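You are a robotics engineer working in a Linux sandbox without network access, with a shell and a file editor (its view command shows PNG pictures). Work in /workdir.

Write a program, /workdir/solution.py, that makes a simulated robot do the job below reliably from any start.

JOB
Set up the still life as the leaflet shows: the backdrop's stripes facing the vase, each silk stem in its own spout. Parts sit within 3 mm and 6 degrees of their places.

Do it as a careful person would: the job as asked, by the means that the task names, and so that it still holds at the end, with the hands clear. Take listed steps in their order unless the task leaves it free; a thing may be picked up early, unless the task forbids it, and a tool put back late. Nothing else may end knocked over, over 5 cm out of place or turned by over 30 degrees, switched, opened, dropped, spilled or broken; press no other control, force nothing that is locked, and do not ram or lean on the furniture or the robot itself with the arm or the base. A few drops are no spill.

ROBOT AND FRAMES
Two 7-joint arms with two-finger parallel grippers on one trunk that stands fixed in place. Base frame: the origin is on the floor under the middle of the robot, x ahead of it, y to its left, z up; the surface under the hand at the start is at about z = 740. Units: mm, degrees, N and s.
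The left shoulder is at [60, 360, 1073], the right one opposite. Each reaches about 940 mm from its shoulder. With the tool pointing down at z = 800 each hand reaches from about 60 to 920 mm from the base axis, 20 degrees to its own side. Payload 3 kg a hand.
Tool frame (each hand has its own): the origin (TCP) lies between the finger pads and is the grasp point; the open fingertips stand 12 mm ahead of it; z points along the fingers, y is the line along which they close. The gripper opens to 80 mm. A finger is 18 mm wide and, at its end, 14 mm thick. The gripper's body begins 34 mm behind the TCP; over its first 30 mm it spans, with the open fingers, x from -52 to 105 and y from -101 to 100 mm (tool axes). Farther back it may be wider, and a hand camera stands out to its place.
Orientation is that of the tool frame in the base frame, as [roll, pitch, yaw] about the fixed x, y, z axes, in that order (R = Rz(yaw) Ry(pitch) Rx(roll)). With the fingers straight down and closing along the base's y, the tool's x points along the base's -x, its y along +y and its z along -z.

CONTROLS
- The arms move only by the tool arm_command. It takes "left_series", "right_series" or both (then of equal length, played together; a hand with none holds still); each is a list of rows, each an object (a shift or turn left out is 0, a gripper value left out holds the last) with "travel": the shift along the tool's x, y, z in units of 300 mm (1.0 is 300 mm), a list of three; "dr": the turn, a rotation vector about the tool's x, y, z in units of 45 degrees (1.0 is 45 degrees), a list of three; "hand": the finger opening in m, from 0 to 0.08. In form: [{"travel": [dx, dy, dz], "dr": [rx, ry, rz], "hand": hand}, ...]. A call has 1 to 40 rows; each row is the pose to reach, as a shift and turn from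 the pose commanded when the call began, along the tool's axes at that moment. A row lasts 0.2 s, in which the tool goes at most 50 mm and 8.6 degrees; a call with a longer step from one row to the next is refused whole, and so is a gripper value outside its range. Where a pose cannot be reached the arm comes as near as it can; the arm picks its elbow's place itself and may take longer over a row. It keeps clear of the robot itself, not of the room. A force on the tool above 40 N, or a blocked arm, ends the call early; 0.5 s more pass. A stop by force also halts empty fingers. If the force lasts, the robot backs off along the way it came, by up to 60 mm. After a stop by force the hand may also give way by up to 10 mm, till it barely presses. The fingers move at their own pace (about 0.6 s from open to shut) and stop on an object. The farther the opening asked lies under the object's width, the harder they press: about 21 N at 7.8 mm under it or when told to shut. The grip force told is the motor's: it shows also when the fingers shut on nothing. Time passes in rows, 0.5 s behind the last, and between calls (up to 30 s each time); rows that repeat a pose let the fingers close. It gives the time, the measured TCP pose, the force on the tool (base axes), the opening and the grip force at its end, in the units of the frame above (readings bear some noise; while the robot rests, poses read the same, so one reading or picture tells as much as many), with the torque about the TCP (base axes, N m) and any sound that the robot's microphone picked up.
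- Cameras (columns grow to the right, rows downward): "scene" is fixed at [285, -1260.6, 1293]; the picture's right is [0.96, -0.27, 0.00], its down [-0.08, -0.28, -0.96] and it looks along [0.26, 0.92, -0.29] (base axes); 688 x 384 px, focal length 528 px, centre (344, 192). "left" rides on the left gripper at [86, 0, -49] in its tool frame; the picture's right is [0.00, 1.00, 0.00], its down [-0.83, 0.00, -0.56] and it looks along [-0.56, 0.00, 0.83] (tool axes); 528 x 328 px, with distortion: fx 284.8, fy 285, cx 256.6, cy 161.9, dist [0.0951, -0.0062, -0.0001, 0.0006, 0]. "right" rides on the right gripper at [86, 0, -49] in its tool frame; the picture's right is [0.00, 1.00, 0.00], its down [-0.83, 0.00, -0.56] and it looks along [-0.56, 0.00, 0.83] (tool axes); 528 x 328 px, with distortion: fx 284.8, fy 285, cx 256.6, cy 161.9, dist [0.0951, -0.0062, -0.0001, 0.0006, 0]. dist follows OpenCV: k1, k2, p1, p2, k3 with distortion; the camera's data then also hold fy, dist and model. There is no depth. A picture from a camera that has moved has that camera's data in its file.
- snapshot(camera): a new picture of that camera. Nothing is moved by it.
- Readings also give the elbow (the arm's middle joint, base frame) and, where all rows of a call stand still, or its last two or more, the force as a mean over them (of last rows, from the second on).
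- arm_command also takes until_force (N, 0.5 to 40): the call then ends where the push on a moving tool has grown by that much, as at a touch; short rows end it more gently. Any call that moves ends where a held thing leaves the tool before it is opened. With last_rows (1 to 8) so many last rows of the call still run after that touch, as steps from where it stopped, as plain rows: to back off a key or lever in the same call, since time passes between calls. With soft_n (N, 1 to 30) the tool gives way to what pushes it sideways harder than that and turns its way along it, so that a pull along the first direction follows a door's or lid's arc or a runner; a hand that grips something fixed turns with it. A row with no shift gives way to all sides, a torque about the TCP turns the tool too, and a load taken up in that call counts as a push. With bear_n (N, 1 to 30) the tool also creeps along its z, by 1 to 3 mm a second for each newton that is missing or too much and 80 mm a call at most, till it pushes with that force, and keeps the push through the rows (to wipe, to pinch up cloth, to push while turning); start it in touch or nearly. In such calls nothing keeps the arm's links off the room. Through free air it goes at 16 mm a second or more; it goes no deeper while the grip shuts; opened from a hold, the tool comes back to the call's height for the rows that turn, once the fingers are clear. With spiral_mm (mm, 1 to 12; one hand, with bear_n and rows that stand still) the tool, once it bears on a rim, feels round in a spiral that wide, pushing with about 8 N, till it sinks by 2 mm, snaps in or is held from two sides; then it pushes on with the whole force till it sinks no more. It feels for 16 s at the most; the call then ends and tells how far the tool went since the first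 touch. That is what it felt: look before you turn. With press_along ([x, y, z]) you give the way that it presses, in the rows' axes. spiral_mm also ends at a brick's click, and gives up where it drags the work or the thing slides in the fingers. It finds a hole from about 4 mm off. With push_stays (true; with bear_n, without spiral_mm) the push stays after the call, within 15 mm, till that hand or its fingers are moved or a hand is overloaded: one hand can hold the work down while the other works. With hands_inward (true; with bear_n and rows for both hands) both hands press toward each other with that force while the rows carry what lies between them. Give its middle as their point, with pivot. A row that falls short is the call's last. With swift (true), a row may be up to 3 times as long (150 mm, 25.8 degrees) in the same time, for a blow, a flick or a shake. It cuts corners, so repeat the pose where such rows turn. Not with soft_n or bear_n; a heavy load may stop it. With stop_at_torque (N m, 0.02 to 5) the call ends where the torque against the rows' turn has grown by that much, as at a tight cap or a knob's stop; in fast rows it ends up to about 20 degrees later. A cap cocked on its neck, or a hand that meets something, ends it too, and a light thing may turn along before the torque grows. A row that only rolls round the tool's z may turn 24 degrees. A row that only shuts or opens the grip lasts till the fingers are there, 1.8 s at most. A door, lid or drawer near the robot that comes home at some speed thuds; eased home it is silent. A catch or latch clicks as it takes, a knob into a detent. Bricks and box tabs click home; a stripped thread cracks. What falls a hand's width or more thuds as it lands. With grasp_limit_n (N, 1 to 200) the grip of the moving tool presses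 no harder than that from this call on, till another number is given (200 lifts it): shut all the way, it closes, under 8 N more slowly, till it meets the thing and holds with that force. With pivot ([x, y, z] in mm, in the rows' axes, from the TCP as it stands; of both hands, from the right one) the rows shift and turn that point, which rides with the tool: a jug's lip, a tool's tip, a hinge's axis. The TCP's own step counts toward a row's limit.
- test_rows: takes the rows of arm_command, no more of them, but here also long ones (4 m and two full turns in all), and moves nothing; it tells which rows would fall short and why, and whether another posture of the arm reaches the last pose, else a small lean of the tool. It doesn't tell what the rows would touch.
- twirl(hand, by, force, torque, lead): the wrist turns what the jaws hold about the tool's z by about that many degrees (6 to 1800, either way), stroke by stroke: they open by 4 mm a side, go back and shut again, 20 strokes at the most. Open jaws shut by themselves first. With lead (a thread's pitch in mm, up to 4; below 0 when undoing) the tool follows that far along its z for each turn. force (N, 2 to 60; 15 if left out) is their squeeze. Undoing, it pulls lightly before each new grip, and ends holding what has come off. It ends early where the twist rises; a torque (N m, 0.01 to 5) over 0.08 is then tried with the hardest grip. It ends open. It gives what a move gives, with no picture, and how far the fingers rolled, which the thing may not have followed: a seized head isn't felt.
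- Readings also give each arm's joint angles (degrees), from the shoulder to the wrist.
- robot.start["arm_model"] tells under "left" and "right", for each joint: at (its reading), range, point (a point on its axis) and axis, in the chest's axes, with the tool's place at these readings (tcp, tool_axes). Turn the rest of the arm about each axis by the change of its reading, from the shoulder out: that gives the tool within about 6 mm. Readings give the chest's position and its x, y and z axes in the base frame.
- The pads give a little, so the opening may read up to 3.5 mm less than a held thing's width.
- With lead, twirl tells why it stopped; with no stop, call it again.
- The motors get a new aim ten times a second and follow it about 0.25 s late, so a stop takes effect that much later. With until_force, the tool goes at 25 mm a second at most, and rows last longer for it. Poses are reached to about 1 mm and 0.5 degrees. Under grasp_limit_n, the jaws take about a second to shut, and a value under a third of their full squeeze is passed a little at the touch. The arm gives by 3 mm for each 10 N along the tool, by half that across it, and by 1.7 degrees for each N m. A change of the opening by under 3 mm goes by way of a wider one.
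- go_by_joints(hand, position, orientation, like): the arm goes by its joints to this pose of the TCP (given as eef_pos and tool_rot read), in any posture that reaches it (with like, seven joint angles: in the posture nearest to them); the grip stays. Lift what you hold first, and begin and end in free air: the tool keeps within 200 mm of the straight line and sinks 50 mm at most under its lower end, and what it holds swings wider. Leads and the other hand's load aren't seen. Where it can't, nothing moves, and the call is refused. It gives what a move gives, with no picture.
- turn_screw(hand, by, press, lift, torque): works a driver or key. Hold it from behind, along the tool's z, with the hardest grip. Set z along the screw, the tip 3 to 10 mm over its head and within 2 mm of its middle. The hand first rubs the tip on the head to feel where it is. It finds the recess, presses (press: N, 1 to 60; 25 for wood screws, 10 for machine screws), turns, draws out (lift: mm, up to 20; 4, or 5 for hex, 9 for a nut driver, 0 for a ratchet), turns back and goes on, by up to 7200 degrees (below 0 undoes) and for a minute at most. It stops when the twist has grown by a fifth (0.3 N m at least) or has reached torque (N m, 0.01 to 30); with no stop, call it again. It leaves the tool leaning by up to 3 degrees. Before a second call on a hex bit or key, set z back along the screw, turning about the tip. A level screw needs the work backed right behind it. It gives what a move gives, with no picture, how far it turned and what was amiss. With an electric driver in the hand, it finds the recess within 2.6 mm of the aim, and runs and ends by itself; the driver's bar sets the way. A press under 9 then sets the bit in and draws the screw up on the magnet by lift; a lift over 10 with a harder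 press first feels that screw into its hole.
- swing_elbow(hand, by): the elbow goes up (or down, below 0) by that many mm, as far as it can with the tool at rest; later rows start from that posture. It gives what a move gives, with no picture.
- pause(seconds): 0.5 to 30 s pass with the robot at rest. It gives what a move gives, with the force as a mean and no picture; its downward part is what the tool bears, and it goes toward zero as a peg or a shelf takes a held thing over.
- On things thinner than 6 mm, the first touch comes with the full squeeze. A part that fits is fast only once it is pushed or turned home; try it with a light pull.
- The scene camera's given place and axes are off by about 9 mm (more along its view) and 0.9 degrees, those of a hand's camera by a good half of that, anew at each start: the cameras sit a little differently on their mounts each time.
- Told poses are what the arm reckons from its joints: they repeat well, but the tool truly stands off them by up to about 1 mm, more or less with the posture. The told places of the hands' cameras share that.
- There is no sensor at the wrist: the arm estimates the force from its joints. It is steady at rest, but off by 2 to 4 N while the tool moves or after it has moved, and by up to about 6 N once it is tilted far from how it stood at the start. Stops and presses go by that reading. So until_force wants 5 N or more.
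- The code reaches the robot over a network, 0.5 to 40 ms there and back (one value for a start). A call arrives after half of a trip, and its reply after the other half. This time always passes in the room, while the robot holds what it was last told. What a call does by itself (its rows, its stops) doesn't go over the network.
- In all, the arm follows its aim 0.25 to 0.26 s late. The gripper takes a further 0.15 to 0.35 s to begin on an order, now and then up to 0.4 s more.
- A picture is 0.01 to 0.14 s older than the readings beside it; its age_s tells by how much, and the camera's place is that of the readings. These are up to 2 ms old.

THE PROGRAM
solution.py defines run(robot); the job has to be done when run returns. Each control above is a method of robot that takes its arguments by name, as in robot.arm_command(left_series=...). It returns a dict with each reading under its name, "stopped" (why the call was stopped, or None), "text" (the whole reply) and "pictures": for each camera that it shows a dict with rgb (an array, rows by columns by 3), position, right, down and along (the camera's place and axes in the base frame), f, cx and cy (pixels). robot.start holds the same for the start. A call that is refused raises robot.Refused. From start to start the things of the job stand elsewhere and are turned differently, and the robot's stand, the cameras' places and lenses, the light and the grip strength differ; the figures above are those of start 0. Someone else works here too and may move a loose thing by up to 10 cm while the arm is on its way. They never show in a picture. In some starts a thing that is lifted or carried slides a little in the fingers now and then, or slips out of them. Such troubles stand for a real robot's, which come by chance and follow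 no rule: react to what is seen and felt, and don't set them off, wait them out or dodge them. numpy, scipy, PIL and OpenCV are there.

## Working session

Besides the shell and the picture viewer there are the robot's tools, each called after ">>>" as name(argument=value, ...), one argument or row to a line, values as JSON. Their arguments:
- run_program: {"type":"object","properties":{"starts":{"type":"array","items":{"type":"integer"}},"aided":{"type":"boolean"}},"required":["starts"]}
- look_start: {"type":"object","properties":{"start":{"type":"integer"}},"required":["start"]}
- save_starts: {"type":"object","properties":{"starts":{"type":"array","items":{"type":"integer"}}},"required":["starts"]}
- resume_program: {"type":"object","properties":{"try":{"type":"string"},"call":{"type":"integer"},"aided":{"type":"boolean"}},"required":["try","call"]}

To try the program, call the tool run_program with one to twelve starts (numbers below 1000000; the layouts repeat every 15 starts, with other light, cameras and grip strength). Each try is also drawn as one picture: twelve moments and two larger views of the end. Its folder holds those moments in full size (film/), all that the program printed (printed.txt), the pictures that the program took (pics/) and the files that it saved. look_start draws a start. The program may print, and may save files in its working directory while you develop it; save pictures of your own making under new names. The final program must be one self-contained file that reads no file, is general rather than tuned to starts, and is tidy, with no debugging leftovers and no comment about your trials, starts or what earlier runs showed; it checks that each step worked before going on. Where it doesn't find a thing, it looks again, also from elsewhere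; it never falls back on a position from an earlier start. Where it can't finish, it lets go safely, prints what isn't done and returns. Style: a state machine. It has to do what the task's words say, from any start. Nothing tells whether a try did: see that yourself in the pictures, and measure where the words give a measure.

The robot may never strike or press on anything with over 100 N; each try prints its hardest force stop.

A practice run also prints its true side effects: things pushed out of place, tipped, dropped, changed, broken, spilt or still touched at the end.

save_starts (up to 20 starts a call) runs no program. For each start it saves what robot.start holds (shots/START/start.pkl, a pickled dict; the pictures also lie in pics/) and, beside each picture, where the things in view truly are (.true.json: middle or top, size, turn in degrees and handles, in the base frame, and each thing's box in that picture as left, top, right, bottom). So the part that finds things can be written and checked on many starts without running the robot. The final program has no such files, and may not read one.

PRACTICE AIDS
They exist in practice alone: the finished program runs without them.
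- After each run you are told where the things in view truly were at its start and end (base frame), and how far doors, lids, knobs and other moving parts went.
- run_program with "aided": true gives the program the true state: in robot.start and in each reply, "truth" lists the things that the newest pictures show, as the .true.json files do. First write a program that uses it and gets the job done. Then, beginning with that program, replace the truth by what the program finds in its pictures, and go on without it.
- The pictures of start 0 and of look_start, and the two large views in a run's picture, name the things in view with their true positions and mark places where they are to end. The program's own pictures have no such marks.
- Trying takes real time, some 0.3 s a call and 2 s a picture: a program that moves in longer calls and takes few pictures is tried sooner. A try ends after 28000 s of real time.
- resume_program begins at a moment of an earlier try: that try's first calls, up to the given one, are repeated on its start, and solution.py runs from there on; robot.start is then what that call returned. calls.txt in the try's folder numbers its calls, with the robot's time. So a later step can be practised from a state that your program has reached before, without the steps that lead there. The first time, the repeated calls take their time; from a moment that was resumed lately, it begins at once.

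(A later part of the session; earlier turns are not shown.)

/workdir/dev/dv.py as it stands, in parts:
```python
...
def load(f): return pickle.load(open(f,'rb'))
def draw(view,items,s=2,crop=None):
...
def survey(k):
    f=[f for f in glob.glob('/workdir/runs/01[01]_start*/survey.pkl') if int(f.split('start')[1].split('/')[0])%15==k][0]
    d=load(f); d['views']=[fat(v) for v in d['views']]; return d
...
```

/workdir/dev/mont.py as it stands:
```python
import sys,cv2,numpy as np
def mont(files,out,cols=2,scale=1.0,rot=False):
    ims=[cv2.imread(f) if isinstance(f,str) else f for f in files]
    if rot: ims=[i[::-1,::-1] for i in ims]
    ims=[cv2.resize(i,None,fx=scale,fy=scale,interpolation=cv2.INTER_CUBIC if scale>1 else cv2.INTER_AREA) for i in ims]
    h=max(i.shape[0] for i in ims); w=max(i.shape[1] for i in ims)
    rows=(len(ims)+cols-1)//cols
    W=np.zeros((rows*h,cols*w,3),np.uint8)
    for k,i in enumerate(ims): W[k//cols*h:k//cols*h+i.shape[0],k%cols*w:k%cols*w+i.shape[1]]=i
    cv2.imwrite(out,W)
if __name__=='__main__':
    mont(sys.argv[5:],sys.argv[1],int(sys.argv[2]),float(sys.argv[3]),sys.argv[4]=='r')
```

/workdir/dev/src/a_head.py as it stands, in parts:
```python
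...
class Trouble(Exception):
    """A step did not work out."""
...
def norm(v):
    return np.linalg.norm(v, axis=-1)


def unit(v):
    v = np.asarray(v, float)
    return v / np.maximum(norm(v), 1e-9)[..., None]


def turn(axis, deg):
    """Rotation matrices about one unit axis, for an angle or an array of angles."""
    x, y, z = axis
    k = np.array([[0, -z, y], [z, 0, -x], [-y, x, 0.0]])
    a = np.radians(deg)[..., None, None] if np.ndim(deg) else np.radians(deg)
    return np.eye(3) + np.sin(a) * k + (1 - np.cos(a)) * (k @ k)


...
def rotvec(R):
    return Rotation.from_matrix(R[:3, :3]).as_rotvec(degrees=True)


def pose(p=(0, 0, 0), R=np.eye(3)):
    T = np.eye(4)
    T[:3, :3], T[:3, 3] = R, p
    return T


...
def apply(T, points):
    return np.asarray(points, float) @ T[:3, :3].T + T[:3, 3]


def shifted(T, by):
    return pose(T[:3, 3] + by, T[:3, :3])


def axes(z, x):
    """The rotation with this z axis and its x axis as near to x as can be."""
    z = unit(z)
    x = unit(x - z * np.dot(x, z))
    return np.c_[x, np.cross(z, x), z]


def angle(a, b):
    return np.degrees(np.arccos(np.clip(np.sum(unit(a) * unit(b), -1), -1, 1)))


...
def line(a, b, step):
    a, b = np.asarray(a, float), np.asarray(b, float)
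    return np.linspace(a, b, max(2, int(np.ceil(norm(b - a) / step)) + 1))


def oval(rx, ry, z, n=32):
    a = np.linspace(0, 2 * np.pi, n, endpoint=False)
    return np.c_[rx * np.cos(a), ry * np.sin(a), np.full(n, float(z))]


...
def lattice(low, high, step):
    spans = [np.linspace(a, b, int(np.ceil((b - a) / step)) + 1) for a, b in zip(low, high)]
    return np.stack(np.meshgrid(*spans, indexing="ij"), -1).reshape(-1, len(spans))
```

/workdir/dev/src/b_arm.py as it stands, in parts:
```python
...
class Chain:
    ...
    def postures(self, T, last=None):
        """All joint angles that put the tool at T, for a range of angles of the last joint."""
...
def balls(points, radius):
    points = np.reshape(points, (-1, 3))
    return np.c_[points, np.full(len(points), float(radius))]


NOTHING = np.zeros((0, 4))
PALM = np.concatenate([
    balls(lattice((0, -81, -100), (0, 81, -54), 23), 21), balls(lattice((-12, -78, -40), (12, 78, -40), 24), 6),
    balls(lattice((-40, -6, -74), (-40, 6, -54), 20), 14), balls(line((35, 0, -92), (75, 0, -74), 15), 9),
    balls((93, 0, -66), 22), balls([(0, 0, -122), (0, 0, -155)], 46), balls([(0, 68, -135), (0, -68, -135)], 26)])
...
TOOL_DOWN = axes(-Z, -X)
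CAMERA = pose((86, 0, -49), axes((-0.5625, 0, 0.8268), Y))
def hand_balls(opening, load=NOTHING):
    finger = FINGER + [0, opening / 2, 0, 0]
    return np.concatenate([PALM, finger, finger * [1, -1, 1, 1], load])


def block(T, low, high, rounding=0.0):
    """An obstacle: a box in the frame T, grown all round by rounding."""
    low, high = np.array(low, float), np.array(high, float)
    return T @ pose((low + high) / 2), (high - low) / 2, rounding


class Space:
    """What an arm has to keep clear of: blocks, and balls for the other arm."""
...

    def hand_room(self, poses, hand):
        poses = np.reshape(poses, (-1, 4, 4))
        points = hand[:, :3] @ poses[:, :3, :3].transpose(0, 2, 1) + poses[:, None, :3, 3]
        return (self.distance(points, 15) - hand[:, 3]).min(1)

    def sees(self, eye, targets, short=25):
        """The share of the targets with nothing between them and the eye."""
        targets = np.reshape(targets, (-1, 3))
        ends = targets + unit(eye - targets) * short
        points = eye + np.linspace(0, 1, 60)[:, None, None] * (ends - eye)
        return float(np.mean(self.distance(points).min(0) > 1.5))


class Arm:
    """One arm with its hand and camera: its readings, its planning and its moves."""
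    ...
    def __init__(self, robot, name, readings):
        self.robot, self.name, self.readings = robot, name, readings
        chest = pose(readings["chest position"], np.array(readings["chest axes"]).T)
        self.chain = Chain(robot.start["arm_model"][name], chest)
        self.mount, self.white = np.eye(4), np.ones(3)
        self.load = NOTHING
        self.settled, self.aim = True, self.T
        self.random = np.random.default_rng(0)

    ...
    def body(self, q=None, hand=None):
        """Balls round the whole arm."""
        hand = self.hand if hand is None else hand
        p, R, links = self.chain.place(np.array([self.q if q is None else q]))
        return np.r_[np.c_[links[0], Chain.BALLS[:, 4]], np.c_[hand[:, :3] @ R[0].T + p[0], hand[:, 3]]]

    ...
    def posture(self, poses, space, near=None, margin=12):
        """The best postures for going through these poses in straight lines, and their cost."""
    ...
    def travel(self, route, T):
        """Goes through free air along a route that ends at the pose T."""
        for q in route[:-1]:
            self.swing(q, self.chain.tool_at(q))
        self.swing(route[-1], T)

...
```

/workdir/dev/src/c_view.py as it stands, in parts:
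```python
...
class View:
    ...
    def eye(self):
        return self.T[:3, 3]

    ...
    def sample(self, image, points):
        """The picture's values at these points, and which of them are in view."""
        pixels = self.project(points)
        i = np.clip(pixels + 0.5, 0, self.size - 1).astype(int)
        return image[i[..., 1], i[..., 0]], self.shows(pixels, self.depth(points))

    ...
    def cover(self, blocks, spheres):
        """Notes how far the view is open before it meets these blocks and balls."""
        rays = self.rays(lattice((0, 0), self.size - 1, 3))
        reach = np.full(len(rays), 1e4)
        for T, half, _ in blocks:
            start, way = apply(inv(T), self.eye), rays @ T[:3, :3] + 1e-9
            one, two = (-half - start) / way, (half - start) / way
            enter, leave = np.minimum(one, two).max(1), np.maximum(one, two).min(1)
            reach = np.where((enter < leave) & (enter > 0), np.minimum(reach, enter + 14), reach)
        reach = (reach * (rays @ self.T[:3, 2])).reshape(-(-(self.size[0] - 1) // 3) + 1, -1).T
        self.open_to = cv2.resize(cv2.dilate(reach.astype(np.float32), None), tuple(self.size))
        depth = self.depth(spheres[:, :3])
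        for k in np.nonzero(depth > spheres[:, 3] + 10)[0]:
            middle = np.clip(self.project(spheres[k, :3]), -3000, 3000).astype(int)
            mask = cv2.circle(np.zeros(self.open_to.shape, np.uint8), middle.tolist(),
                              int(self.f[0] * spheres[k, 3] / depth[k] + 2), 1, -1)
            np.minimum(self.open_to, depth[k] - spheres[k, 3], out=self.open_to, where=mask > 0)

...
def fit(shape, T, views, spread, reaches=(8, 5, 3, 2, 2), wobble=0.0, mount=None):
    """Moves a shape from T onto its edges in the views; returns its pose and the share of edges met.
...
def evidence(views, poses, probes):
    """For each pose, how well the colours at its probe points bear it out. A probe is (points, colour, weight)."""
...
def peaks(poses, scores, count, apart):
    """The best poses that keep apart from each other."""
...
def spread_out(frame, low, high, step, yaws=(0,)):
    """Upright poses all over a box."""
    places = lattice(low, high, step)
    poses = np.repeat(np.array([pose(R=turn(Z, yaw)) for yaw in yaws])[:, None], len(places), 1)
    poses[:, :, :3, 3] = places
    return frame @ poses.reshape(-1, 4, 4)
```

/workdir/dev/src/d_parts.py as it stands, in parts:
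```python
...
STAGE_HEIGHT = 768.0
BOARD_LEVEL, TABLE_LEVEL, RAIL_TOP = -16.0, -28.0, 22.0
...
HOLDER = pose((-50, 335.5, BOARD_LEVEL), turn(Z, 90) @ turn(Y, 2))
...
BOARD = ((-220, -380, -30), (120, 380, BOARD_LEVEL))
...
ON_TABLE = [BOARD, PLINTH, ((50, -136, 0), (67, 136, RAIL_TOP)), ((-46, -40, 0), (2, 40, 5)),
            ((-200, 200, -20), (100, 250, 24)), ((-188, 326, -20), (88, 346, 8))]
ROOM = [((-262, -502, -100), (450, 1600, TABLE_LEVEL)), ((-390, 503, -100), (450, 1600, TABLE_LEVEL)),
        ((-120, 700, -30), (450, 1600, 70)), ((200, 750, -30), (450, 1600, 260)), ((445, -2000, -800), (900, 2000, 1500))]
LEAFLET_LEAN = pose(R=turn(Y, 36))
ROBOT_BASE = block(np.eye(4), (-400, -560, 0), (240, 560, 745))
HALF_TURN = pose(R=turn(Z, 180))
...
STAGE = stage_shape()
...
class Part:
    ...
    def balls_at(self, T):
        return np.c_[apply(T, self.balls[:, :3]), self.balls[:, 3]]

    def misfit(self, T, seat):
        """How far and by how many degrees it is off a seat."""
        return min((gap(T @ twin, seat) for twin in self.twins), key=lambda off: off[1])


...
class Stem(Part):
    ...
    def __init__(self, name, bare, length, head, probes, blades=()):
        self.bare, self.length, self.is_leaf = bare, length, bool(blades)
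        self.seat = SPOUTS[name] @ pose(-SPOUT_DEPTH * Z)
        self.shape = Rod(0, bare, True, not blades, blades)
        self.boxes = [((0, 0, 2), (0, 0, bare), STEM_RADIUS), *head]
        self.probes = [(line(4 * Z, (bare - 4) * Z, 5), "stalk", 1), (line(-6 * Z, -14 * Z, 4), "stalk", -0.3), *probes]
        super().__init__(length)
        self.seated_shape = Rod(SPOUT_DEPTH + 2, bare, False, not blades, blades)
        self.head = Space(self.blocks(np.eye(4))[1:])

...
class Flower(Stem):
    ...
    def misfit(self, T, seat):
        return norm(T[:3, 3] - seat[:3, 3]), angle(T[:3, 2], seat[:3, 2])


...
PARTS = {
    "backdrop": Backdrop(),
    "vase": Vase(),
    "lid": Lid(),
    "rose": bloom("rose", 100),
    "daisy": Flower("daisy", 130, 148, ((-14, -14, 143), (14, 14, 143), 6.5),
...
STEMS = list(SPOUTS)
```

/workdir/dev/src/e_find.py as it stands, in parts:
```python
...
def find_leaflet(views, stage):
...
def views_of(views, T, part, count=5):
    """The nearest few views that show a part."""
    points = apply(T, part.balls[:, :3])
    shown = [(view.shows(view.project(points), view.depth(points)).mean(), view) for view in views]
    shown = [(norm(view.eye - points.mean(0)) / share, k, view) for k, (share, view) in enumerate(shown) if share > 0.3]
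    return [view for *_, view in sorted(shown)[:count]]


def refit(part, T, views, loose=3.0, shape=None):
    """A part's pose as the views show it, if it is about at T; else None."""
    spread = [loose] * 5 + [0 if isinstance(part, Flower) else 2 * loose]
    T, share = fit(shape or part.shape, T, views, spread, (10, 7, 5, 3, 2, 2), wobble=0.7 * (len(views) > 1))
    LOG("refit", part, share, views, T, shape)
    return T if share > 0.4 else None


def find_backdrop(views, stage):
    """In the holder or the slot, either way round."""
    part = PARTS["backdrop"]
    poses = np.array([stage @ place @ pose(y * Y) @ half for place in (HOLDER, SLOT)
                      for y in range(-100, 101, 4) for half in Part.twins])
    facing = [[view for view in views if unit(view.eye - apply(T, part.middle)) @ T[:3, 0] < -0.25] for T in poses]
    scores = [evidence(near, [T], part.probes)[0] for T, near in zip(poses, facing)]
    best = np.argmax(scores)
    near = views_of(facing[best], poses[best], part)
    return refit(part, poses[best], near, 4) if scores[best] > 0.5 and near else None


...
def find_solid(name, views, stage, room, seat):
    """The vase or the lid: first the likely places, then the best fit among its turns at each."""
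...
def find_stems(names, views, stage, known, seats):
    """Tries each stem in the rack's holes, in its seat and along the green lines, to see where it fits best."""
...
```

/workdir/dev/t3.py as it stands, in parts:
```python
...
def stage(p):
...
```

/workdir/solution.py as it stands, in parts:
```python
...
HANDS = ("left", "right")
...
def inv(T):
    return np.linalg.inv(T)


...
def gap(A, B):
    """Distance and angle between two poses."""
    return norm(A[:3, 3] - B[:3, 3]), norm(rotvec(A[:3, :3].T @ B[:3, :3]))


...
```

```bash
cd /workdir/dev; python3 - <<'EOF'
s=open('src/e_find.py').read()
a=s.index('def refit('); b=s.index('def find_backdrop(')
s=s[:a]+'''def refit(part, T, views, loose=3.0, shape=None, wobble=0.7):
    """A part's pose as the views show it, if it is about at T; else None."""
    spread = [loose] * 5 + [0 if isinstance(part, Flower) else 2 * loose]
    wobble *= len(views) > 1
    T, share = fit(shape or part.shape, T, views, spread, (12, 8, 5, 3, 2, 2), wobble)
    if isinstance(part, Stem) and shape is None:
        shifts = np.arange(-24.0, 25)
        scores = evidence(views, [T @ pose(s * Z) for s in shifts], part.ends) - 0.005 * abs(shifts)
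        T, share = fit(part.shape, T @ pose(shifts[np.argmax(scores)] * Z), views, spread, (5, 3, 2, 2), wobble)
    LOG("refit", part, share, views, T, shape)
    return T if share > 0.4 else None


'''+s[b:]
open('src/e_find.py','w').write(s)
s=open('src/d_parts.py').read()
s=s.replace('''        super().__init__(length)
''','''        self.ends = [(line(Z, 5 * Z, 1), "stalk", 1), (line(-Z, -5 * Z, 1), "stalk", -1)]
        if not blades:
            self.ends += [(bare * Z - 1.2 * points, colour, weight) for points, colour, weight in self.ends]
        super().__init__(length)
''')
open('src/d_parts.py','w').write(s)
EOF
cat > src/f_bench.py <<'EOF'


# ---------------------------------------------------------------- the bench and the ways of looking at it

def sight_line(azimuth, elevation):
    return turn(Z, azimuth) @ turn(Y, elevation) @ X


def eye_pose(target, distance, azimuth, elevation, roll=0):
    """The tool pose from which the hand's camera looks at a point."""
    sight = sight_line(azimuth, elevation)
    return pose(target - distance * sight, axes(sight, turn(Z, azimuth) @ Y) @ turn(Z, roll)) @ inv(CAMERA)


class Bench:
    """What is known of the table and the things on it."""

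    # Where to look from for an overall view: hand, point in the stage's frame, azimuth, elevation.
    ROUND = [("left", (70, 340, 0), -30, 85), ("left", (-60, 400, 0), -60, 68), ("left", (-70, 290, 0), 10, 55),
             ("left", (-160, 130, 0), -15, 66), ("left", (140, 170, 0), -15, 75), ("right", (150, 20, 0), 25, 72),
             ("right", (60, -260, 0), 30, 70), ("right", (-120, -280, 0), 10, 62), ("right", (-130, -20, 0), 0, 62)]

    def __init__(self, robot):
        self.readings = {k: v for k, v in robot.start.items() if k != "pictures"}
        self.arms = {name: Arm(robot, name, self.readings) for name in HANDS}
        self.stage = self.leaflet = None
        self.places = {}
        self.searching = True
        self.random = np.random.default_rng(1)

    def other(self, arm):
        return self.arms[HANDS[1 - HANDS.index(arm.name)]]

    def nearest_arm(self, point):
        return self.arms["left" if point[1] > 0 else "right"]

    def base_of(self, name):
        """The pose of what a part belongs on, turned the way of the stage."""
        T = self.stage if PARTS[name].base == "stage" else self.places[PARTS[name].base]
        return T if T[:3, 1] @ self.stage[:3, 1] > 0 else T @ HALF_TURN

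    def seat_of(self, name):
        """Where a part belongs, or None while what is to bear it is not in place."""
        if PARTS[name].base == "stage" or self.is_seated(PARTS[name].base):
            return self.base_of(name) @ PARTS[name].seat
        return None

    def is_seated(self, name):
        seat = self.seat_of(name)
        if seat is None or name not in self.places:
            return False
        distance, turned = PARTS[name].misfit(self.places[name], seat)
        return distance < 3 + 1.5 * (name in STEMS) and turned < 6

    def furniture(self):
        if self.stage is None:
            return [ROBOT_BASE, block(np.eye(4), (300, -2000, 0), (2000, 2000, 1015)),
                    block(np.eye(4), (1000, -2000, 0), (2000, 2000, 2500))]
        leaflet = self.stage @ pose((135, -255, TABLE_LEVEL)) if self.leaflet is None else self.leaflet
        half = 260 if self.leaflet is None else 214
        return [ROBOT_BASE, block(leaflet @ LEAFLET_LEAN, (-3, -half, 0), (200, half, 332)),
                *(block(self.stage, *box) for box in ROOM + ON_TABLE)]

    def space(self, arm=None, without=None, extra=()):
        """The room, the parts at their places and, for one arm, the other arm."""
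        blocks = self.furniture() + list(extra)
        if self.stage is not None and self.searching:
            blocks.append(block(self.stage, (-300, -500, 0), (400, 500, 145)))
            if "backdrop" not in self.places:
                blocks += [block(self.stage @ place, (-15, -230, 0), (15, 230, 252)) for place in (HOLDER,)]
        for name, T in self.places.items():
            if name != without:
                blocks += PARTS[name].blocks(T)
        return Space(blocks, NOTHING if arm is None else self.other(arm).body())

    def look(self, arm):
        blocks = []
        if self.stage is not None:
            blocks = [block(self.stage, *box) for box in ON_TABLE]
            if "backdrop" in self.places:
                blocks.append(block(self.places["backdrop"], (-1.5, -130, 0), (1.5, 130, 250)))
        return arm.look(blocks, self.other(arm).body())

    def go(self, arm, poses, costs, targets=None, space=None):
        """Goes to the handiest of some tool poses from which the camera sees the targets."""
        space = self.space(arm) if space is None else space
        poses = np.array(poses)
        room = space.hand_room(poses, arm.hand)
        costs = np.array(costs, float) + 0.5 * np.maximum(0, 50 - room)
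        guess = costs + [0.02 * d + 0.15 * a for d, a in (gap(arm.T, T) for T in poses)]
        found = []
        for k in np.argsort(guess):
            if room[k] < 25 or len(found) >= 6 and guess[k] > min(found)[0] - 15 or len(found) >= 14:
                continue
            hidden = 0 if targets is None else 1 - space.sees((poses[k] @ CAMERA)[:3, 3], targets)
            way = arm.posture([poses[k]], space, margin=20) if hidden < 0.6 else None
            if way:
                found.append((way[1] + costs[k] + 150 * hidden, k, way[0][0]))
        for _, k, q in sorted(found)[:3]:
            route = arm.route(q, space)
            if route:
                arm.travel(route, poses[k])
                return True
        return False

    def park(self, arm):
        side = 1 if arm.name == "left" else -1
        rest = [pose((x, side * y, z), TOOL_DOWN) for x, y, z in ((340, 560, 1170), (380, 620, 1220), (300, 500, 1250))]
        if min(gap(arm.T, T)[0] for T in rest) > 20 and not self.go(arm, rest, (0, 20, 20)):
            raise Trouble(f"the {arm.name} arm cannot get out of the way")

    def glance(self, arm, target, distance, azimuth, elevation):
        """A picture from about this direction, in a list that is empty if there is no way to take it."""
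        self.park(self.other(arm))
        changes = list(itertools.product((0, 60), (0, -20, 20), (0, 10, -15), (0, -35, 35)))
        poses = [eye_pose(target, distance + d, azimuth + a, elevation + e, r) for d, a, e, r in changes]
        return [self.look(arm)] if self.go(arm, poses, np.abs(changes) @ [0.3, 1, 1.5, 0.5]) else []

    def look_round(self, arm, targets, distance, count=2, along=None, facing=None):
        """Pictures of some points from directions that differ well.

        along: the direction of a stem, which is to be seen across. facing: the side to be seen.
        """
        self.park(self.other(arm))
        target, views = np.mean(targets, axis=0), []
        ways = list(itertools.product((0, 70, 140), range(-125, 126, 25), (20, 40, 60, 75, 88), (0, -50, 50)))
        poses = [eye_pose(target, distance + d, a, e, r) for d, a, e, r in ways]
        sights = np.array([sight_line(a, e) for _, a, e, _ in ways])
        costs = np.array([0.3 * d + 0.4 * abs(e - 50) + 0.1 * abs(r) for d, _, e, r in ways])
        if along is not None:
            costs += 120 * (sights @ along) ** 2
        if facing is not None:
            costs += 300 * np.maximum(0, 0.6 + sights @ facing)
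        while len(views) < count and self.go(arm, poses, costs, targets):
            views.append(self.look(arm))
            last = views[-1].T[:3, 2]
            apart = angle(sights, last) if along is None else angle(np.cross(sights, along), np.cross(last, along))
            costs = costs + 4 * np.maximum(0, 50 - apart)
        return views

    def inspect(self, name, arm):
        """Measures a part anew from close by."""
        part, T = PARTS[name], self.places[name]
        if name in STEMS:
            targets = apply(T, line(6 * Z, part.bare * Z, 12))
            targets = targets[Space(self.space(without=name).blocks).distance(targets) > 0.5]
            views = self.look_round(arm, targets, 190, along=T[:3, 2])
        elif name == "backdrop":
            views = self.look_round(arm, apply(T, lattice((-4, -90, 130), (-4, 90, 240), 90)), 280, facing=-T[:3, 0])
        else:
            views = self.look_round(arm, apply(T, oval(20, 42, 1.9 * part.middle[2], 6)), 190)
        in_hole = name in STEMS and self.space(without=name).distance(apply(T, [12 * Z]))[0] < 0
        T = refit(part, T, views, 3, part.seated_shape if in_hole else None) if len(views) > 1 else None
        if T is None:
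            raise Trouble(f"the {name} is not where it was")
        self.places[name] = T

    def find_stage(self):
        for name, y, azimuth in (("right", -50, 15), ("left", 50, -15), ("right", -200, 0), ("left", 250, 0)):
            for view in self.glance(self.arms[name], np.array([680, y, STAGE_HEIGHT]), 480, azimuth, 62):
                self.stage = find_stage(view)
            if self.stage is not None:
                return
        raise Trouble("the stage is not to be seen")

    def calibrate(self, arm):
        """Finds how the camera sits on this hand, and the stage's place, from views all round the stage."""
        side, views = 1 if arm.name == "right" else -1, []
        for azimuth, elevation in ((0, 56), (65, 48), (90, 86), (-45, 52), (-80, 88)):
            views += self.glance(arm, self.stage[:3, 3], 310, side * azimuth, elevation)
        top = apply(self.stage, lattice((-65, -125, 0), (40, 125, 0), 12))
        white = np.concatenate([colours[seen] for colours, seen in (view.sample(view.raw, top) for view in views)])
        white = np.median(white / white.mean(1, keepdims=True).clip(1), axis=0)
        for view in views:
            view.white, view.channels = white.astype(np.float32), {}
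        self.stage, share, mount = fit(STAGE, self.stage, views, (10, 10, 3, 0.02, 0.02, 2), (12, 8, 5, 3, 2, 2, 2),
                                       wobble=0.25, mount=(5, 5, 5, 0.6, 0.6, 0.6))
        if share < 0.45 or len(views) < 3:
            raise Trouble(f"the {arm.name} camera does not make out the stage")
        arm.mount, arm.white = arm.mount @ mount, white
        return views

    def overview(self, scatter):
        """Pictures of the whole table, from places that are scattered by so much."""
        views = []
        for name, point, azimuth, elevation in self.ROUND:
            x, y, a, e = self.random.uniform(-scatter, scatter, 4)
            target = apply(self.stage, np.add(point, (2 * x, 2 * y, 0)))
            views += self.glance(self.arms[name], target, 400, azimuth + a, min(elevation + e / 2, 88))
        return views

    def identify(self, names, views):
        """Enters the places of those of these parts that the views show."""
        if self.leaflet is None:
            self.leaflet = find_leaflet(views, self.stage)
        for name in names:
            if name == "backdrop":
                T = find_backdrop(views, self.stage)
                for view in views * (T is not None):
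                    view.cover([block(T, (-1.5, -130, 0), (1.5, 130, 250))], NOTHING)
            elif name not in STEMS:
                T = find_solid(name, views, self.stage, Space(self.furniture()), self.seat_of(name))
            if name not in STEMS and T is not None:
                self.places[name] = T
        for _ in range(2):
            stems = [name for name in names if name in STEMS and name not in self.places]
            if stems:
                seats = {name: self.seat_of(name) for name in stems}
                self.places.update(find_stems(stems, views, self.stage, self.places, seats))
EOF
cat > src/g_plan.py <<'EOF'


# ---------------------------------------------------------------- planning a part's way

class Move:
    """A part's way in one hand: the hold, the tool's poses at either end and the arm's postures for them."""

    def __init__(self, name, arm, hold, to_seat):
        self.name, self.part, self.arm, self.hold, self.to_seat = name, PARTS[name], arm, hold, to_seat
        self.start = self.goal = self.lift = self.posture = None

    def pick_path(self, start):
        """Looking pose, ready pose, grip, lifted."""
        at = start @ self.hold
        ready = at @ pose(-50 * Z)
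        return [shifted(ready, start[:3, :3] @ self.part.peek), ready, at, shifted(at, self.lift)]

    def place_path(self, goal):
        """Arrival, over the place, at the place, drawn back."""
        at = goal @ self.hold
        over = goal @ self.part.entry[0] @ self.hold if self.to_seat else shifted(at, 12 * Z)
        return [shifted(over, 30 * (goal[:3, 2] if self.to_seat else Z)), over, at, at @ pose(-50 * Z)]

    @property
    def held(self):
        """Where the part is while it is in the hand."""
        return self.arm.T @ inv(self.hold)


def crowding(space, poses, opening):
    """A cost for each tool pose: how close the hand comes to things there and on its way in; infinite if it touches."""
    poses = np.array(poses)
    fingers = hand_balls(opening)[len(PALM):]
    space = space.around(poses[:, :3, 3], 260)
    cost = np.zeros(len(poses))
    for back in (0, 20, 45):
        for hand, least, plenty, weight in ((fingers, 0.5, 4, 7), (PALM, 4, 22, 1.5)):
            open_ = np.nonzero(np.isfinite(cost))[0]
            room = space.hand_room(poses[open_] @ pose(-back * Z), hand)
            cost[open_] += np.where(room < least, np.inf, weight * np.maximum(0, plenty - room) / (1 + back / 10))
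    return cost


class Planner(Bench):
    """Chooses what to move next, with which hand and which hold."""

    def __init__(self, robot):
        super().__init__(robot)
        self.tried = {name: [] for name in PARTS}

    def lift_of(self, name):
        """Out of a hole or slot along the part, else straight up."""
        T = self.places[name]
        sunk = self.space(without=name).distance(apply(T, [12 * Z]))[0] < 0
        return 55 * (T[:3, 2] if sunk else Z)

    def seats(self, name):
        return [(self.seat_of(name) @ twin, 0) for twin in PARTS[name].twins]

    def free_spots(self, name):
        """Poses in which a part can lie on the board with room round it, each with a cost."""
        part, here = PARTS[name], self.places[name][:3, 3]
        if part.rest is None:
            return []
        centre = apply(part.rest, part.middle) * [1, 1, 0]
        poses = spread_out(self.stage, (-170, -330, BOARD_LEVEL), (60, 330, BOARD_LEVEL), 25, range(0, 360, 45))
        poses = poses @ shifted(part.rest, -centre)
        points = part.balls[::3, :3] @ poses[:, :3, :3].transpose(0, 2, 1) + poses[:, None, :3, 3]
        on_board = apply(inv(self.stage), points)[..., :2]
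        edge = np.minimum(on_board - BOARD[0][:2], BOARD[1][:2] - on_board).min((1, 2))
        things = [block(self.stage, *box) for box in ON_TABLE[1:]] + [block(self.stage, (30, -170, 0), (200, 170, 250))]
        things += [b for other, T in self.places.items() if other != name for b in PARTS[other].blocks(T)]
        room = (Space(things).distance(points) - part.balls[::3, 3]).min(1)
        costs = 0.03 * norm(poses[:, :3, 3] - here) + np.maximum(0, 45 - room) + np.maximum(0, 50 - edge)
        scores = np.where((room > 12) & (edge > 20), 200 - costs + self.random.uniform(0, 3, len(costs)), 0)
        spots = [(T, costs[np.argmin(abs(poses - T).sum((1, 2)))]) for T in peaks(poses, scores, 10, 40)]
        return [(T @ twin, cost) for T, cost in spots for twin in part.twins]

    def reach(self, arm, paths, costs, space, near, tries=3):
        """The best of some paths that the arm can follow, as (cost, index, first posture)."""
        found = []
        for k in np.argsort(costs)[:3 * tries]:
            if np.isfinite(costs[k]) and len(found) < tries:
                way = arm.posture(paths(k), space, near)
                if way:
                    found.append((costs[k] + way[1], k, way[0][0]))
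        return min(found, default=None)

    def placing_costs(self, move, goals, space):
        poses = np.array([goal for goal, _ in goals]) @ move.hold
        pointing = poses[:, :3, 2]
        awkward = 60 * np.maximum(0, pointing[:, 2] + 0.2) + 25 * abs(pointing[:, 1])
        return crowding(space, poses, move.part.release) + awkward + [cost for _, cost in goals]

    def plan(self, name, to_seat, arms=None, extra=()):
        """The best way to take a part to its seat or to a free spot, or None."""
        part, T = PARTS[name], self.places[name]
        goals = self.seats(name) if to_seat else self.free_spots(name)
        if not goals:
            return None
        holds = part.holds + ([] if to_seat else part.spare_holds)
        space, lift = self.space(without=name, extra=extra), self.lift_of(name)
        starts = T @ np.array(part.twins)
        poses = (starts[None] @ np.array([hold for hold, _ in holds])[:, None]).reshape(-1, 4, 4)
        costs = np.repeat([cost for _, cost in holds], len(starts)) + 25 * (poses[:, 2, 2] + 1) * (len(starts) > 2)
        costs[poses[:, 2, 2] > 0.35] = np.inf
        for tool in self.tried[name]:
            costs += 40 * (norm(poses[:, :3, 3] - tool[:3, 3]) < 6) * (norm(poses[:, :3, 2] - tool[:3, 2]) < 0.2)
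        costs[np.isfinite(costs)] += crowding(space, poses[np.isfinite(costs)], part.opening)
        costs = costs.reshape(len(holds), -1)
        options = []
        for k in np.argsort(costs.min(1)):
            if not np.isfinite(costs[k].min()) or len(options) >= 60:
                break
            placing = self.placing_costs(Move(name, None, holds[k][0], to_seat), goals, space)
            if np.isfinite(placing.min()):
                options.append((costs[k].min() + placing.min(), k, placing))
        moves = []
        for _, k, placing in sorted(options)[:40]:
            for arm in arms or self.arms.values():
                move = Move(name, arm, holds[k][0], to_seat)
                move.lift = lift
                pick = self.reach(arm, lambda j: move.pick_path(starts[j]), costs[k], space, arm.home, 2)
                place = pick and self.reach(arm, lambda j: move.place_path(goals[j][0]), placing, space, pick[2], 2)
                if place:
                    move.start, move.posture, move.goal = starts[pick[1]], pick[2], goals[place[1]][0]
                    move.cost = pick[0] + place[0]
                    moves.append(move)
            if len(moves) >= 8:
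                break
        return min(moves, key=lambda move: move.cost, default=None)

    def in_the_way(self, name):
        """The loose parts that have to be put aside before this one is moved."""
        part, T, seat = PARTS[name], self.places[name], self.seat_of(name)
        rise = unit(self.lift_of(name))
        swept = Space([b for by in range(9, 70, 3) for b in part.blocks(shifted(T, by * rise))])
        landing = Space([b for by in range(0, 70, 10) for b in part.blocks(seat @ pose(by * Z))])
        for other in PARTS:
            if other == name or other not in self.places or self.is_seated(other):
                continue
            spheres = PARTS[other].balls_at(self.places[other])
            near = [(space.distance(spheres[:, :3]) - spheres[:, 3]).min() for space in (swept, landing)]
            if near[0] < (8 if name == "backdrop" else -0.5) or near[1] < 12:
                yield other
            elif name == "backdrop" and near[1] < 200 and apply(inv(self.stage), spheres[:, :3])[:, 0].max() > 40:
                behind = apply(inv(self.stage), spheres[:, :3]).mean(0)
                wall = [block(seat, (-12, -130, 0), (12, 130, 250), 15)]
                if behind[0] > 58 and abs(behind[1]) < 190 or not self.plan(other, False, extra=wall):
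                    yield other

    def next_move(self, name):
        """First what lies in the way; then the part itself, by way of a free spot if no hold suits both ends."""
        for other in self.in_the_way(name):
            move = self.plan(other, False)
            if move:
                return move
        move = self.plan(name, True) or self.plan(name, False)
        middles = {other: apply(T, PARTS[other].middle) for other, T in self.places.items()}
        for other in sorted(middles, key=lambda other: norm(middles[other] - middles[name]))[1:]:
            if not move and not self.is_seated(other) and norm(middles[other] - middles[name]) < 200:
                move = self.plan(other, False)
        if not move:
            raise Trouble(f"there is no way to take the {name}")
        return move
EOF
python3 - <<'EOF'
s=open('src/b_arm.py').read()
s=s.replace('''    def hand_room(self, poses, hand):''','''    def around(self, points, reach):
        """The same without the blocks that are far from all these points."""
        low, high = points.min(0), points.max(0)
        near = [b for b in self.blocks
                if norm(np.maximum(abs(apply(inv(b[0]), (low + high) / 2)) - b[1], 0)) < reach + norm(high - low) / 2 + b[2]]
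        return Space(near or self.blocks, self.others)

    def hand_room(self, poses, hand):''')
s=s.replace("self.settled, self.aim = True, self.T","self.settled, self.aim, self.home = True, self.T, self.q")
open('src/b_arm.py','w').write(s)
s=open('src/c_view.py').read()
s=s.replace("self.open_to = cv2.resize(cv2.dilate(reach.astype(np.float32), None), tuple(self.size))","self.open_to = np.minimum(self.open_to, cv2.resize(cv2.dilate(reach.astype(np.float32), None), tuple(self.size)))")
open('src/c_view.py','w').write(s)
EOF
python3 t8.py > /tmp/t8.txt; cut -d'|' -f3- /tmp/t8.txt
cat > t10.py <<'EOF'
from dv import *
import sys
class FakeRobot:
    def __init__(s,k): s.start=load(f'/workdir/shots/{k}/start.pkl')
NM={'rose':'silk rose','daisy':'silk daisy','poppy':'silk poppy'}
LAY=load('layouts.pkl')
for k in map(int,sys.argv[1:]) if sys.argv[1:] else range(15):
    b=Planner(FakeRobot(k)); b.stage,b.leaflet,P=LAY[k]; b.places=dict(P); b.searching=False; txt=[]
    if k==12:
        b.places['daisy']=b.stage@pose((4,274.6,-13),axes((.973,-.225,.052),-Z)); b.places['poppy']=b.stage@pose((-71,386,-28),axes((.10,-.14,.985),-X))
    for name in PARTS:
        for _ in range(5):
            t=time.time()
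            try: m=b.next_move(name)
            except Trouble as e: txt.append(f'FAIL {name}'); b.places[name]=b.seat_of(name); break
            g=m.hold
            txt.append(f"{m.name}{'' if m.to_seat else '->ASIDE'} {m.arm.name[0]} {m.cost:.0f}"+(f" s{g[2,3]:.0f} b{-np.degrees(np.arcsin(g[2,2])):.0f}" if m.name in STEMS else '')+f" {time.time()-t:.0f}s")
            b.places[m.name]=m.goal
            if m.to_seat: break
    print(k,*txt,sep=' | ',flush=True)
EOF
timeout 500 python3 t10.py 0 1 3 12
```

```text
 backdrop 0.9 | vase 1.6 | lid 1.7 | rose 1.8 | daisy 1.5 | poppy 4.6 | sprig 3.7 | fern 1.1 | 6.2s
 backdrop 2.1 | vase 0.3 | lid 0.9 | rose 0.7 | daisy 3.0 | poppy 1.9 | sprig 3.3 | fern 2.2 | 6.3s
 backdrop 2.3 | vase 3.6 | lid 1.3 | rose 2.3 | daisy 0.8 | poppy 3.3 | sprig 3.3 | fern 1.4 | 6.7s
 backdrop 1.6 | vase 2.2 | lid 1.3 | rose 3.7 | daisy 2.0 | poppy 2.5 | sprig 2.8 | fern 1.0 | 5.4s
 backdrop 5.5 | vase 1.2 | lid 1.8 | rose 3.2 | daisy 5.7 | poppy 4.1 | sprig 2.4 | fern 1.7 | 5.7s
 backdrop 1.7 | vase 2.2 | lid 0.7 | rose 3.1 | daisy 1.1 | poppy 1.3 | sprig 3.1 | fern 1.2 | 6.0s
 backdrop 2.1 | vase 2.5 | lid 1.2 | rose 1.8 | daisy 2.3 | poppy 2.1 | sprig 3.2 | fern 1.4 | 6.5s
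 backdrop 3.6 | vase 2.7 | lid 0.2 | rose 1.4 | daisy 1.2 | poppy 0.8 | sprig 3.3 | fern 1.6 | 6.9s
 backdrop 1.4 | vase 2.1 | lid 1.5 | rose 2.4 | daisy 1.6 | poppy 2.8 | sprig 3.3 | fern 1.5 | 6.6s
 backdrop 1.8 | vase 1.5 | lid 2.7 | rose 3.6 | daisy 3.4 | poppy 2.3 | sprig 4.2 | fern 1.8 | 6.4s
 backdrop 2.2 | vase 3.6 | lid 0.8 | rose 1.3 | daisy 1.6 | poppy 2.7 | sprig 3.0 | fern 1.7 | 6.1s
 backdrop 2.5 | vase 3.5 | lid 1.5 | rose 2.0 | daisy 1.4 | poppy 3.3 | sprig 3.0 | fern 2.2 | 8.7s
 [array([ 47., 264.,   0.]), array([-54., 363.,   0.])] | backdrop 4.3 | vase 1.5 | lid 0.9 | rose 2.5 | daisy NONE | poppy NONE | sprig 3.4 | fern 2.1 | 5.8s
 backdrop 0.8 | vase 2.6 | lid 0.6 | rose 1.6 | daisy 1.0 | poppy 1.7 | sprig 3.2 | fern 0.8 | 5.9s
 backdrop 0.9 | vase 1.5 | lid 0.8 | rose 2.1 | daisy 1.4 | poppy 2.3 | sprig 3.7 | fern 1.1 | 5.2s
0 | poppy->ASIDE l 120 s55 b-0 1s | backdrop l 55 0s | vase r 39 0s | lid r 53 0s | rose l 143 s74 b10 0s | daisy l 95 s59 b10 0s | poppy r 71 s65 b10 0s | FAIL sprig | fern l 157 s62 b35 0s
1 | FAIL backdrop | poppy->ASIDE r 61 s60 b10 1s | vase r 27 0s | lid r 41 0s | daisy->ASIDE r 55 s98 b-0 1s | rose r 147 s67 b10 0s | daisy l 85 s66 b10 0s | poppy r 83 s52 b10 0s | FAIL sprig | fern r 153 s62 b35 0s
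3 | rose->ASIDE l 134 s73 b10 1s | backdrop l 42 0s | vase r 33 0s | lid r 51 0s | rose r 115 s66 b10 0s | daisy r 100 s61 b20 0s | FAIL poppy | FAIL sprig | fern l 139 s65 b35 0s
12 | poppy->ASIDE l 112 s100 b25 1s | FAIL backdrop | vase r 43 0s | lid r 48 0s | rose l 165 s74 b10 0s | FAIL daisy | poppy r 72 s65 b10 0s | FAIL sprig | fern l 120 s65 b35 0s
```

```bash
cd /workdir/dev; wc -l src/*.py
cat > /tmp/a.py <<'EOF'
import sys; sys.path.insert(0,'/workdir/dev')
from dv import *
class FakeRobot:
    def __init__(s,k): s.start=load(f'/workdir/shots/{k}/start.pkl')
LAY=load('/workdir/dev/layouts.pkl')
def mk(k):
    b=Planner(FakeRobot(k)); b.stage,b.leaflet,P=LAY[k]; b.places=dict(P); b.searching=False; return b
b=mk(0)
for n in list(PARTS)[:6]: b.places[n]=b.seat_of(n)
for name in ('sprig','fern'):
    part=PARTS[name]; sp=b.space(without=name); T=b.places[name]; print(name,len(part.holds),(inv(b.stage)@T)[:3,3],rotvec(T))
    F=hand_balls(14)[len(PALM):]; rows=[]
    for g,c in part.holds:
        for tw in part.twins:
            P=T@tw@g
            for tw2 in part.twins:
                Q=b.seat_of(name)@tw2@g
                r=[sp.hand_room(x,h)[0] for x in (P,Q) for h in (F,PALM)]
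                rows.append((min(r),g[2,3],-np.degrees(np.arcsin(g[2,2])),np.degrees(np.arctan2(P[1,2],P[0,2])),*r))
    print(np.array(sorted(rows,reverse=True)[:8]))
b=mk(1); m=Move('backdrop',None,PARTS['backdrop'].holds[0][0],True); sp=b.space(without='backdrop'); print(b.lift_of('backdrop'))
for g,_ in PARTS['backdrop'].holds:
    for a in b.arms.values():
        m.hold=g; m.lift=b.lift_of('backdrop'); p=m.pick_path(b.places['backdrop']); q=m.place_path(b.seat_of('backdrop'))
        print(a.name,p[2][:3,3],p[2][:3,0],crowding(sp,[p[2],q[2]],20),a.posture(p,sp) is not None,a.posture(q,sp) is not None,len(a.chain.postures(q[0])))
EOF
python3 /tmp/a.py
```

```text
  108 src/a_head.py
  377 src/b_arm.py
  294 src/c_view.py
  213 src/d_parts.py
  186 src/e_find.py
  209 src/f_bench.py
  165 src/g_plan.py
 1552 total
sprig 303 [-110.24  224.63   -8.51] [-0.01 -1.48  0.4 ]
[[ 3.51 58.88 35.   29.88 13.12  3.51  9.88 34.11]
 [ 3.38 69.88 35.    0.38 24.32  3.38  8.83 13.79]
 [ 3.26 64.88 35.    0.38 19.33  3.26  7.33 11.81]
 [ 3.1  58.88 35.    0.38 13.33  3.1   5.55 10.09]
 [ 1.51 58.88 35.   20.04 13.19  1.51  8.22 30.02]
 [ 1.39 64.88 35.   10.21 19.25  1.39  8.91 25.19]
 [ 1.24 58.88 35.   10.21 13.25  1.24  7.11 24.6 ]
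 [-1.33 61.72 35.    0.38 16.29 -1.33  5.95  6.84]]
fern 436 [  8.25 224.35 -12.02] [-0.37  0.54 -2.11]
[[  -0.66   69.88   35.   -171.92   20.81   -0.15    8.11   -0.66]
 [  -2.54   64.88   35.   -171.92   15.81   -0.2     6.57   -2.54]
 [  -4.05   58.88   35.   -171.92    9.81   -0.26    4.71   -4.05]
 [  -6.     66.72   35.   -171.92   17.7    -4.64    6.48   -6.  ]
 [  -7.67   61.72   35.   -171.92   12.7    -4.69    5.11   -7.67]
 [  -7.77   72.59   25.   -171.98   24.28   -7.77    9.3     2.48]
 [  -7.81   68.59   25.   -171.98   20.28   -7.81    8.06    1.66]
 [  -7.81   70.72   35.    178.15   21.67   -7.81    8.73    9.89]]
[ 0.38  2.37 54.95]
left [604.1  270.73 979.91] [-1.    0.    0.01] [0. 0.] True False 9
right [604.1  270.73 979.91] [-1.    0.    0.01] [0. 0.] False True 21
left [604.1  270.73 979.91] [ 1.   -0.   -0.01] [0. 0.] True False 0
right [604.1  270.73 979.91] [ 1.   -0.   -0.01] [0. 0.] False True 32
```

```bash
cd /workdir/dev; cat > pl.py <<'EOF'
from dv import *
class FakeRobot:
    def __init__(s,k): s.start=load(f'/workdir/shots/{k}/start.pkl')
LAY=load('/workdir/dev/layouts.pkl')
def mk(k):
    b=Planner(FakeRobot(k)); b.stage,b.leaflet,P=LAY[k]; b.places=dict(P); b.searching=False
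    if k==12:
        b.places['daisy']=b.stage@pose((4,274.6,-13),axes((.973,-.225,.052),-Z)); b.places['poppy']=b.stage@pose((-71,386,-28),axes((.10,-.14,.985),-X))
    return b
def worst(sp,T,hand):
    p=apply(T,hand[:,:3]); d=np.array([Space([bl]).distance(p)-hand[:,3] for bl in sp.blocks]); i,j=np.unravel_index(np.argmin(d),d.shape)
    return round(float(d.min()),1),int(i),hand[j].round().tolist()
EOF
cat > /tmp/a.py <<'EOF'
import sys; sys.path.insert(0,'/workdir/dev')
from pl import *
for k in range(15):
    b=mk(k); S=b.stage[:3,3]; sh=[a.chain.point[0] for a in b.arms.values()]
    print(k,S.round(),sh[0].round(),'left->slot',norm((S+[58,0,0]-sh[0])[:2]).round(),'right->holder',norm((S+[-50,340,0]-sh[1])[:2]).round())
b=mk(0)
for n in list(PARTS)[:6]: b.places[n]=b.seat_of(n)
b.places['sprig']=b.stage@pose((-110,225,-12))
sp=b.space(without='sprig'); part=PARTS['sprig']
for i,bl in enumerate(sp.blocks): print(i,apply(inv(b.stage),bl[0][:3,3]).round(),bl[1].round(),end='; ')
print()
for s,roll,lean in ((60,30,35),(65,30,35),(69,30,35),(69,30,25),(69,20,35),(69,40,35),(69,30,45),(69,0,35)):
    R=turn(Z, roll) @ axes(X, -Z) @ turn(Y, lean); g=pose(s*Z-3*R[:,2],R)
    print(s,roll,lean,'own',worst(part.head,g,hand_balls(14)),'pick',worst(sp,b.places['sprig']@g,hand_balls(14)),'place',worst(sp,b.seat_of('sprig')@g,hand_balls(14)))
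d=survey(0); vs=d['views']; T=LAY[0][2]['sprig']; w=views_of(vs,T,part,4)
cv2.imwrite('/tmp/a.png',np.concatenate([draw(v,[(part.seated_shape,T)],3,(330,520)) for v in w],1))
EOF
python3 /tmp/a.py; grep -h "lift\|grip" ../runs/005_start0/printed.txt | head
```

```text
0 [655. -25. 769.] [  60.  360. 1073.] left->slot 758.0 right->holder 868.0
1 [655. -74. 768.] [  60.  360. 1073.] left->slot 784.0 right->holder 830.0
2 [755.  25. 768.] [  60.  360. 1073.] left->slot 824.0 right->holder 970.0
3 [655.  25. 768.] [  60.  360. 1073.] left->slot 734.0 right->holder 907.0
4 [654.  75. 768.] [  60.  360. 1073.] left->slot 712.0 right->holder 947.0
5 [706. -75. 768.] [  60.  360. 1073.] left->slot 828.0 right->holder 863.0
6 [604.  75. 768.] [  60.  360. 1073.] left->slot 667.0 right->holder 919.0
7 [655.  26. 768.] [  60.  360. 1073.] left->slot 734.0 right->holder 908.0
8 [ 655. -125.  768.] [  60.  360. 1073.] left->slot 813.0 right->holder 792.0
9 [754. -75. 769.] [  60.  360. 1073.] left->slot 869.0 right->holder 897.0
10 [ 655. -124.  768.] [  60.  360. 1073.] left->slot 812.0 right->holder 793.0
11 [705.  26. 768.] [  60.  360. 1073.] left->slot 778.0 right->holder 939.0
12 [754.  25. 768.] [  60.  360. 1073.] left->slot 824.0 right->holder 970.0
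13 [705. -25. 768.] [  60.  360. 1073.] left->slot 801.0 right->holder 900.0
14 [655.  25. 768.] [  60.  360. 1073.] left->slot 734.0 right->holder 907.0
0 [-735.   25. -396.] [320. 560. 372.]; 1 [ 382. -248.   48.] [102. 214. 166.]; 2 [ 94. 549. -64.] [ 356. 1051.   36.]; 3 [  30. 1051.  -64.] [420. 548.  36.]; 4 [ 165. 1150.   20.] [285. 450.  50.]; 5 [ 325. 1175.  115.] [125. 425. 145.]; 6 [672.   0. 350.] [ 228. 2000. 1150.]; 7 [-50.   0. -23.] [170. 380.   7.]; 8 [  0.   0. -10.] [ 75. 140.  10.]; 9 [58. -0. 11.] [  8. 136.  11.]; 10 [-22.  -0.   2.] [24. 40.  2.]; 11 [-50. 225.   2.] [150.  25.  22.]; 12 [-50. 336.  -6.] [138.  10.  14.]; 13 [ 58.   0. 125.] [  0. 128. 123.]; 14 [-22.   0.  21.] [ 0. 18.  3.]; 15 [-22.   0.  50.] [ 0. 28. 10.]; 16 [-22.   0.  78.] [12. 35.  0.]; 17 [-22.   0.  88.] [14. 37.  0.]; 18 [-22.   0. 106.] [ 0. 26.  5.]; 19 [-22.   0. 118.] [ 0. 42.  2.]; 20 [-22.   0. 149.] [ 0.  0. 49.]; 21 [-22.   0. 204.] [0. 0. 2.]; 22 [-22.   0. 220.] [6. 6. 0.]; 23 [-22. -33. 156.] [ 0.  0. 59.]; 24 [-22. -53. 218.] [0. 0. 2.]; 25 [-22. -58. 233.] [6. 6. 0.]; 26 [-22.  35. 160.] [ 0.  0. 64.]; 27 [-22.  57. 227.] [0. 0. 2.]; 28 [-22.  59. 234.] [14. 14.  0.]; 29 [  9. 225.  30.] [ 0.  0. 40.]; 30 [  9. 225.  85.] [ 0. 20. 11.]; 31 [  9. 225. 108.] [ 0. 12. 12.]; 32 [ 10. 225. 131.] [ 0.  5. 12.]; 
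60 30 35 own (-0.3, 0, [0.0, -21.0, -19.0, 10.0]) pick (5.4, 7, [93.0, 0.0, -66.0, 22.0]) place (7.6, 23, [-5.0, 17.0, 8.0, 4.0])
65 30 35 own (-4.4, 0, [0.0, -17.0, -11.0, 10.0]) pick (8.4, 11, [93.0, 0.0, -66.0, 22.0]) place (9.1, 23, [-5.0, 17.0, 8.0, 4.0])
69 30 35 own (-8.3, 0, [0.0, -17.0, -11.0, 10.0]) pick (8.4, 11, [93.0, 0.0, -66.0, 22.0]) place (10.3, 23, [-5.0, 17.0, 8.0, 4.0])
69 30 25 own (-5.8, 0, [0.0, -17.0, -11.0, 10.0]) pick (-4.1, 7, [93.0, 0.0, -66.0, 22.0]) place (10.9, 23, [-5.0, 17.0, 8.0, 4.0])
69 20 35 own (-6.1, 0, [0.0, -17.0, -11.0, 10.0]) pick (-3.7, 11, [93.0, 0.0, -66.0, 22.0]) place (9.8, 23, [0.0, 17.0, 8.0, 4.0])
69 40 35 own (-8.0, 0, [0.0, -17.0, -11.0, 10.0]) pick (14.4, 7, [93.0, 0.0, -66.0, 22.0]) place (11.6, 23, [-5.0, 17.0, 8.0, 4.0])
69 30 45 own (-10.4, 0, [0.0, -17.0, -11.0, 10.0]) pick (15.2, 11, [93.0, 0.0, -66.0, 22.0]) place (9.8, 23, [-5.0, 17.0, 8.0, 4.0])
69 0 35 own (-2.0, 0, [-5.0, 11.0, -4.0, 4.0]) pick (-2.1, 11, [93.0, 0.0, -66.0, 22.0]) place (8.7, 23, [5.0, 17.0, 8.0, 4.0])
grip left 28.9 [605.2 311.9 984.6] [  26.    6.  -21.  125.    3.   49. -177.] op 2.8 20.9 F [-0.7, -1.5, 3.1] [-0.05, -0.12, 0.12] None 
lift left 30.6 [ 604.9  315.3 1024.2] [  26.    3.  -21.  122.    1.   55. -176.] op 2.8 20.9 F [0.5, -0.2, -1.4] [-0.03, 0.22, 0.09] None 
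lift left 32.1 [ 604.7  314.3 1173.6] [  25.   -3.  -20.  107.   -1.   76. -174.] op 2.8 20.9 F [0.6, 0.2, -1.2] [-0.06, 0.23, 0.12] None 
```

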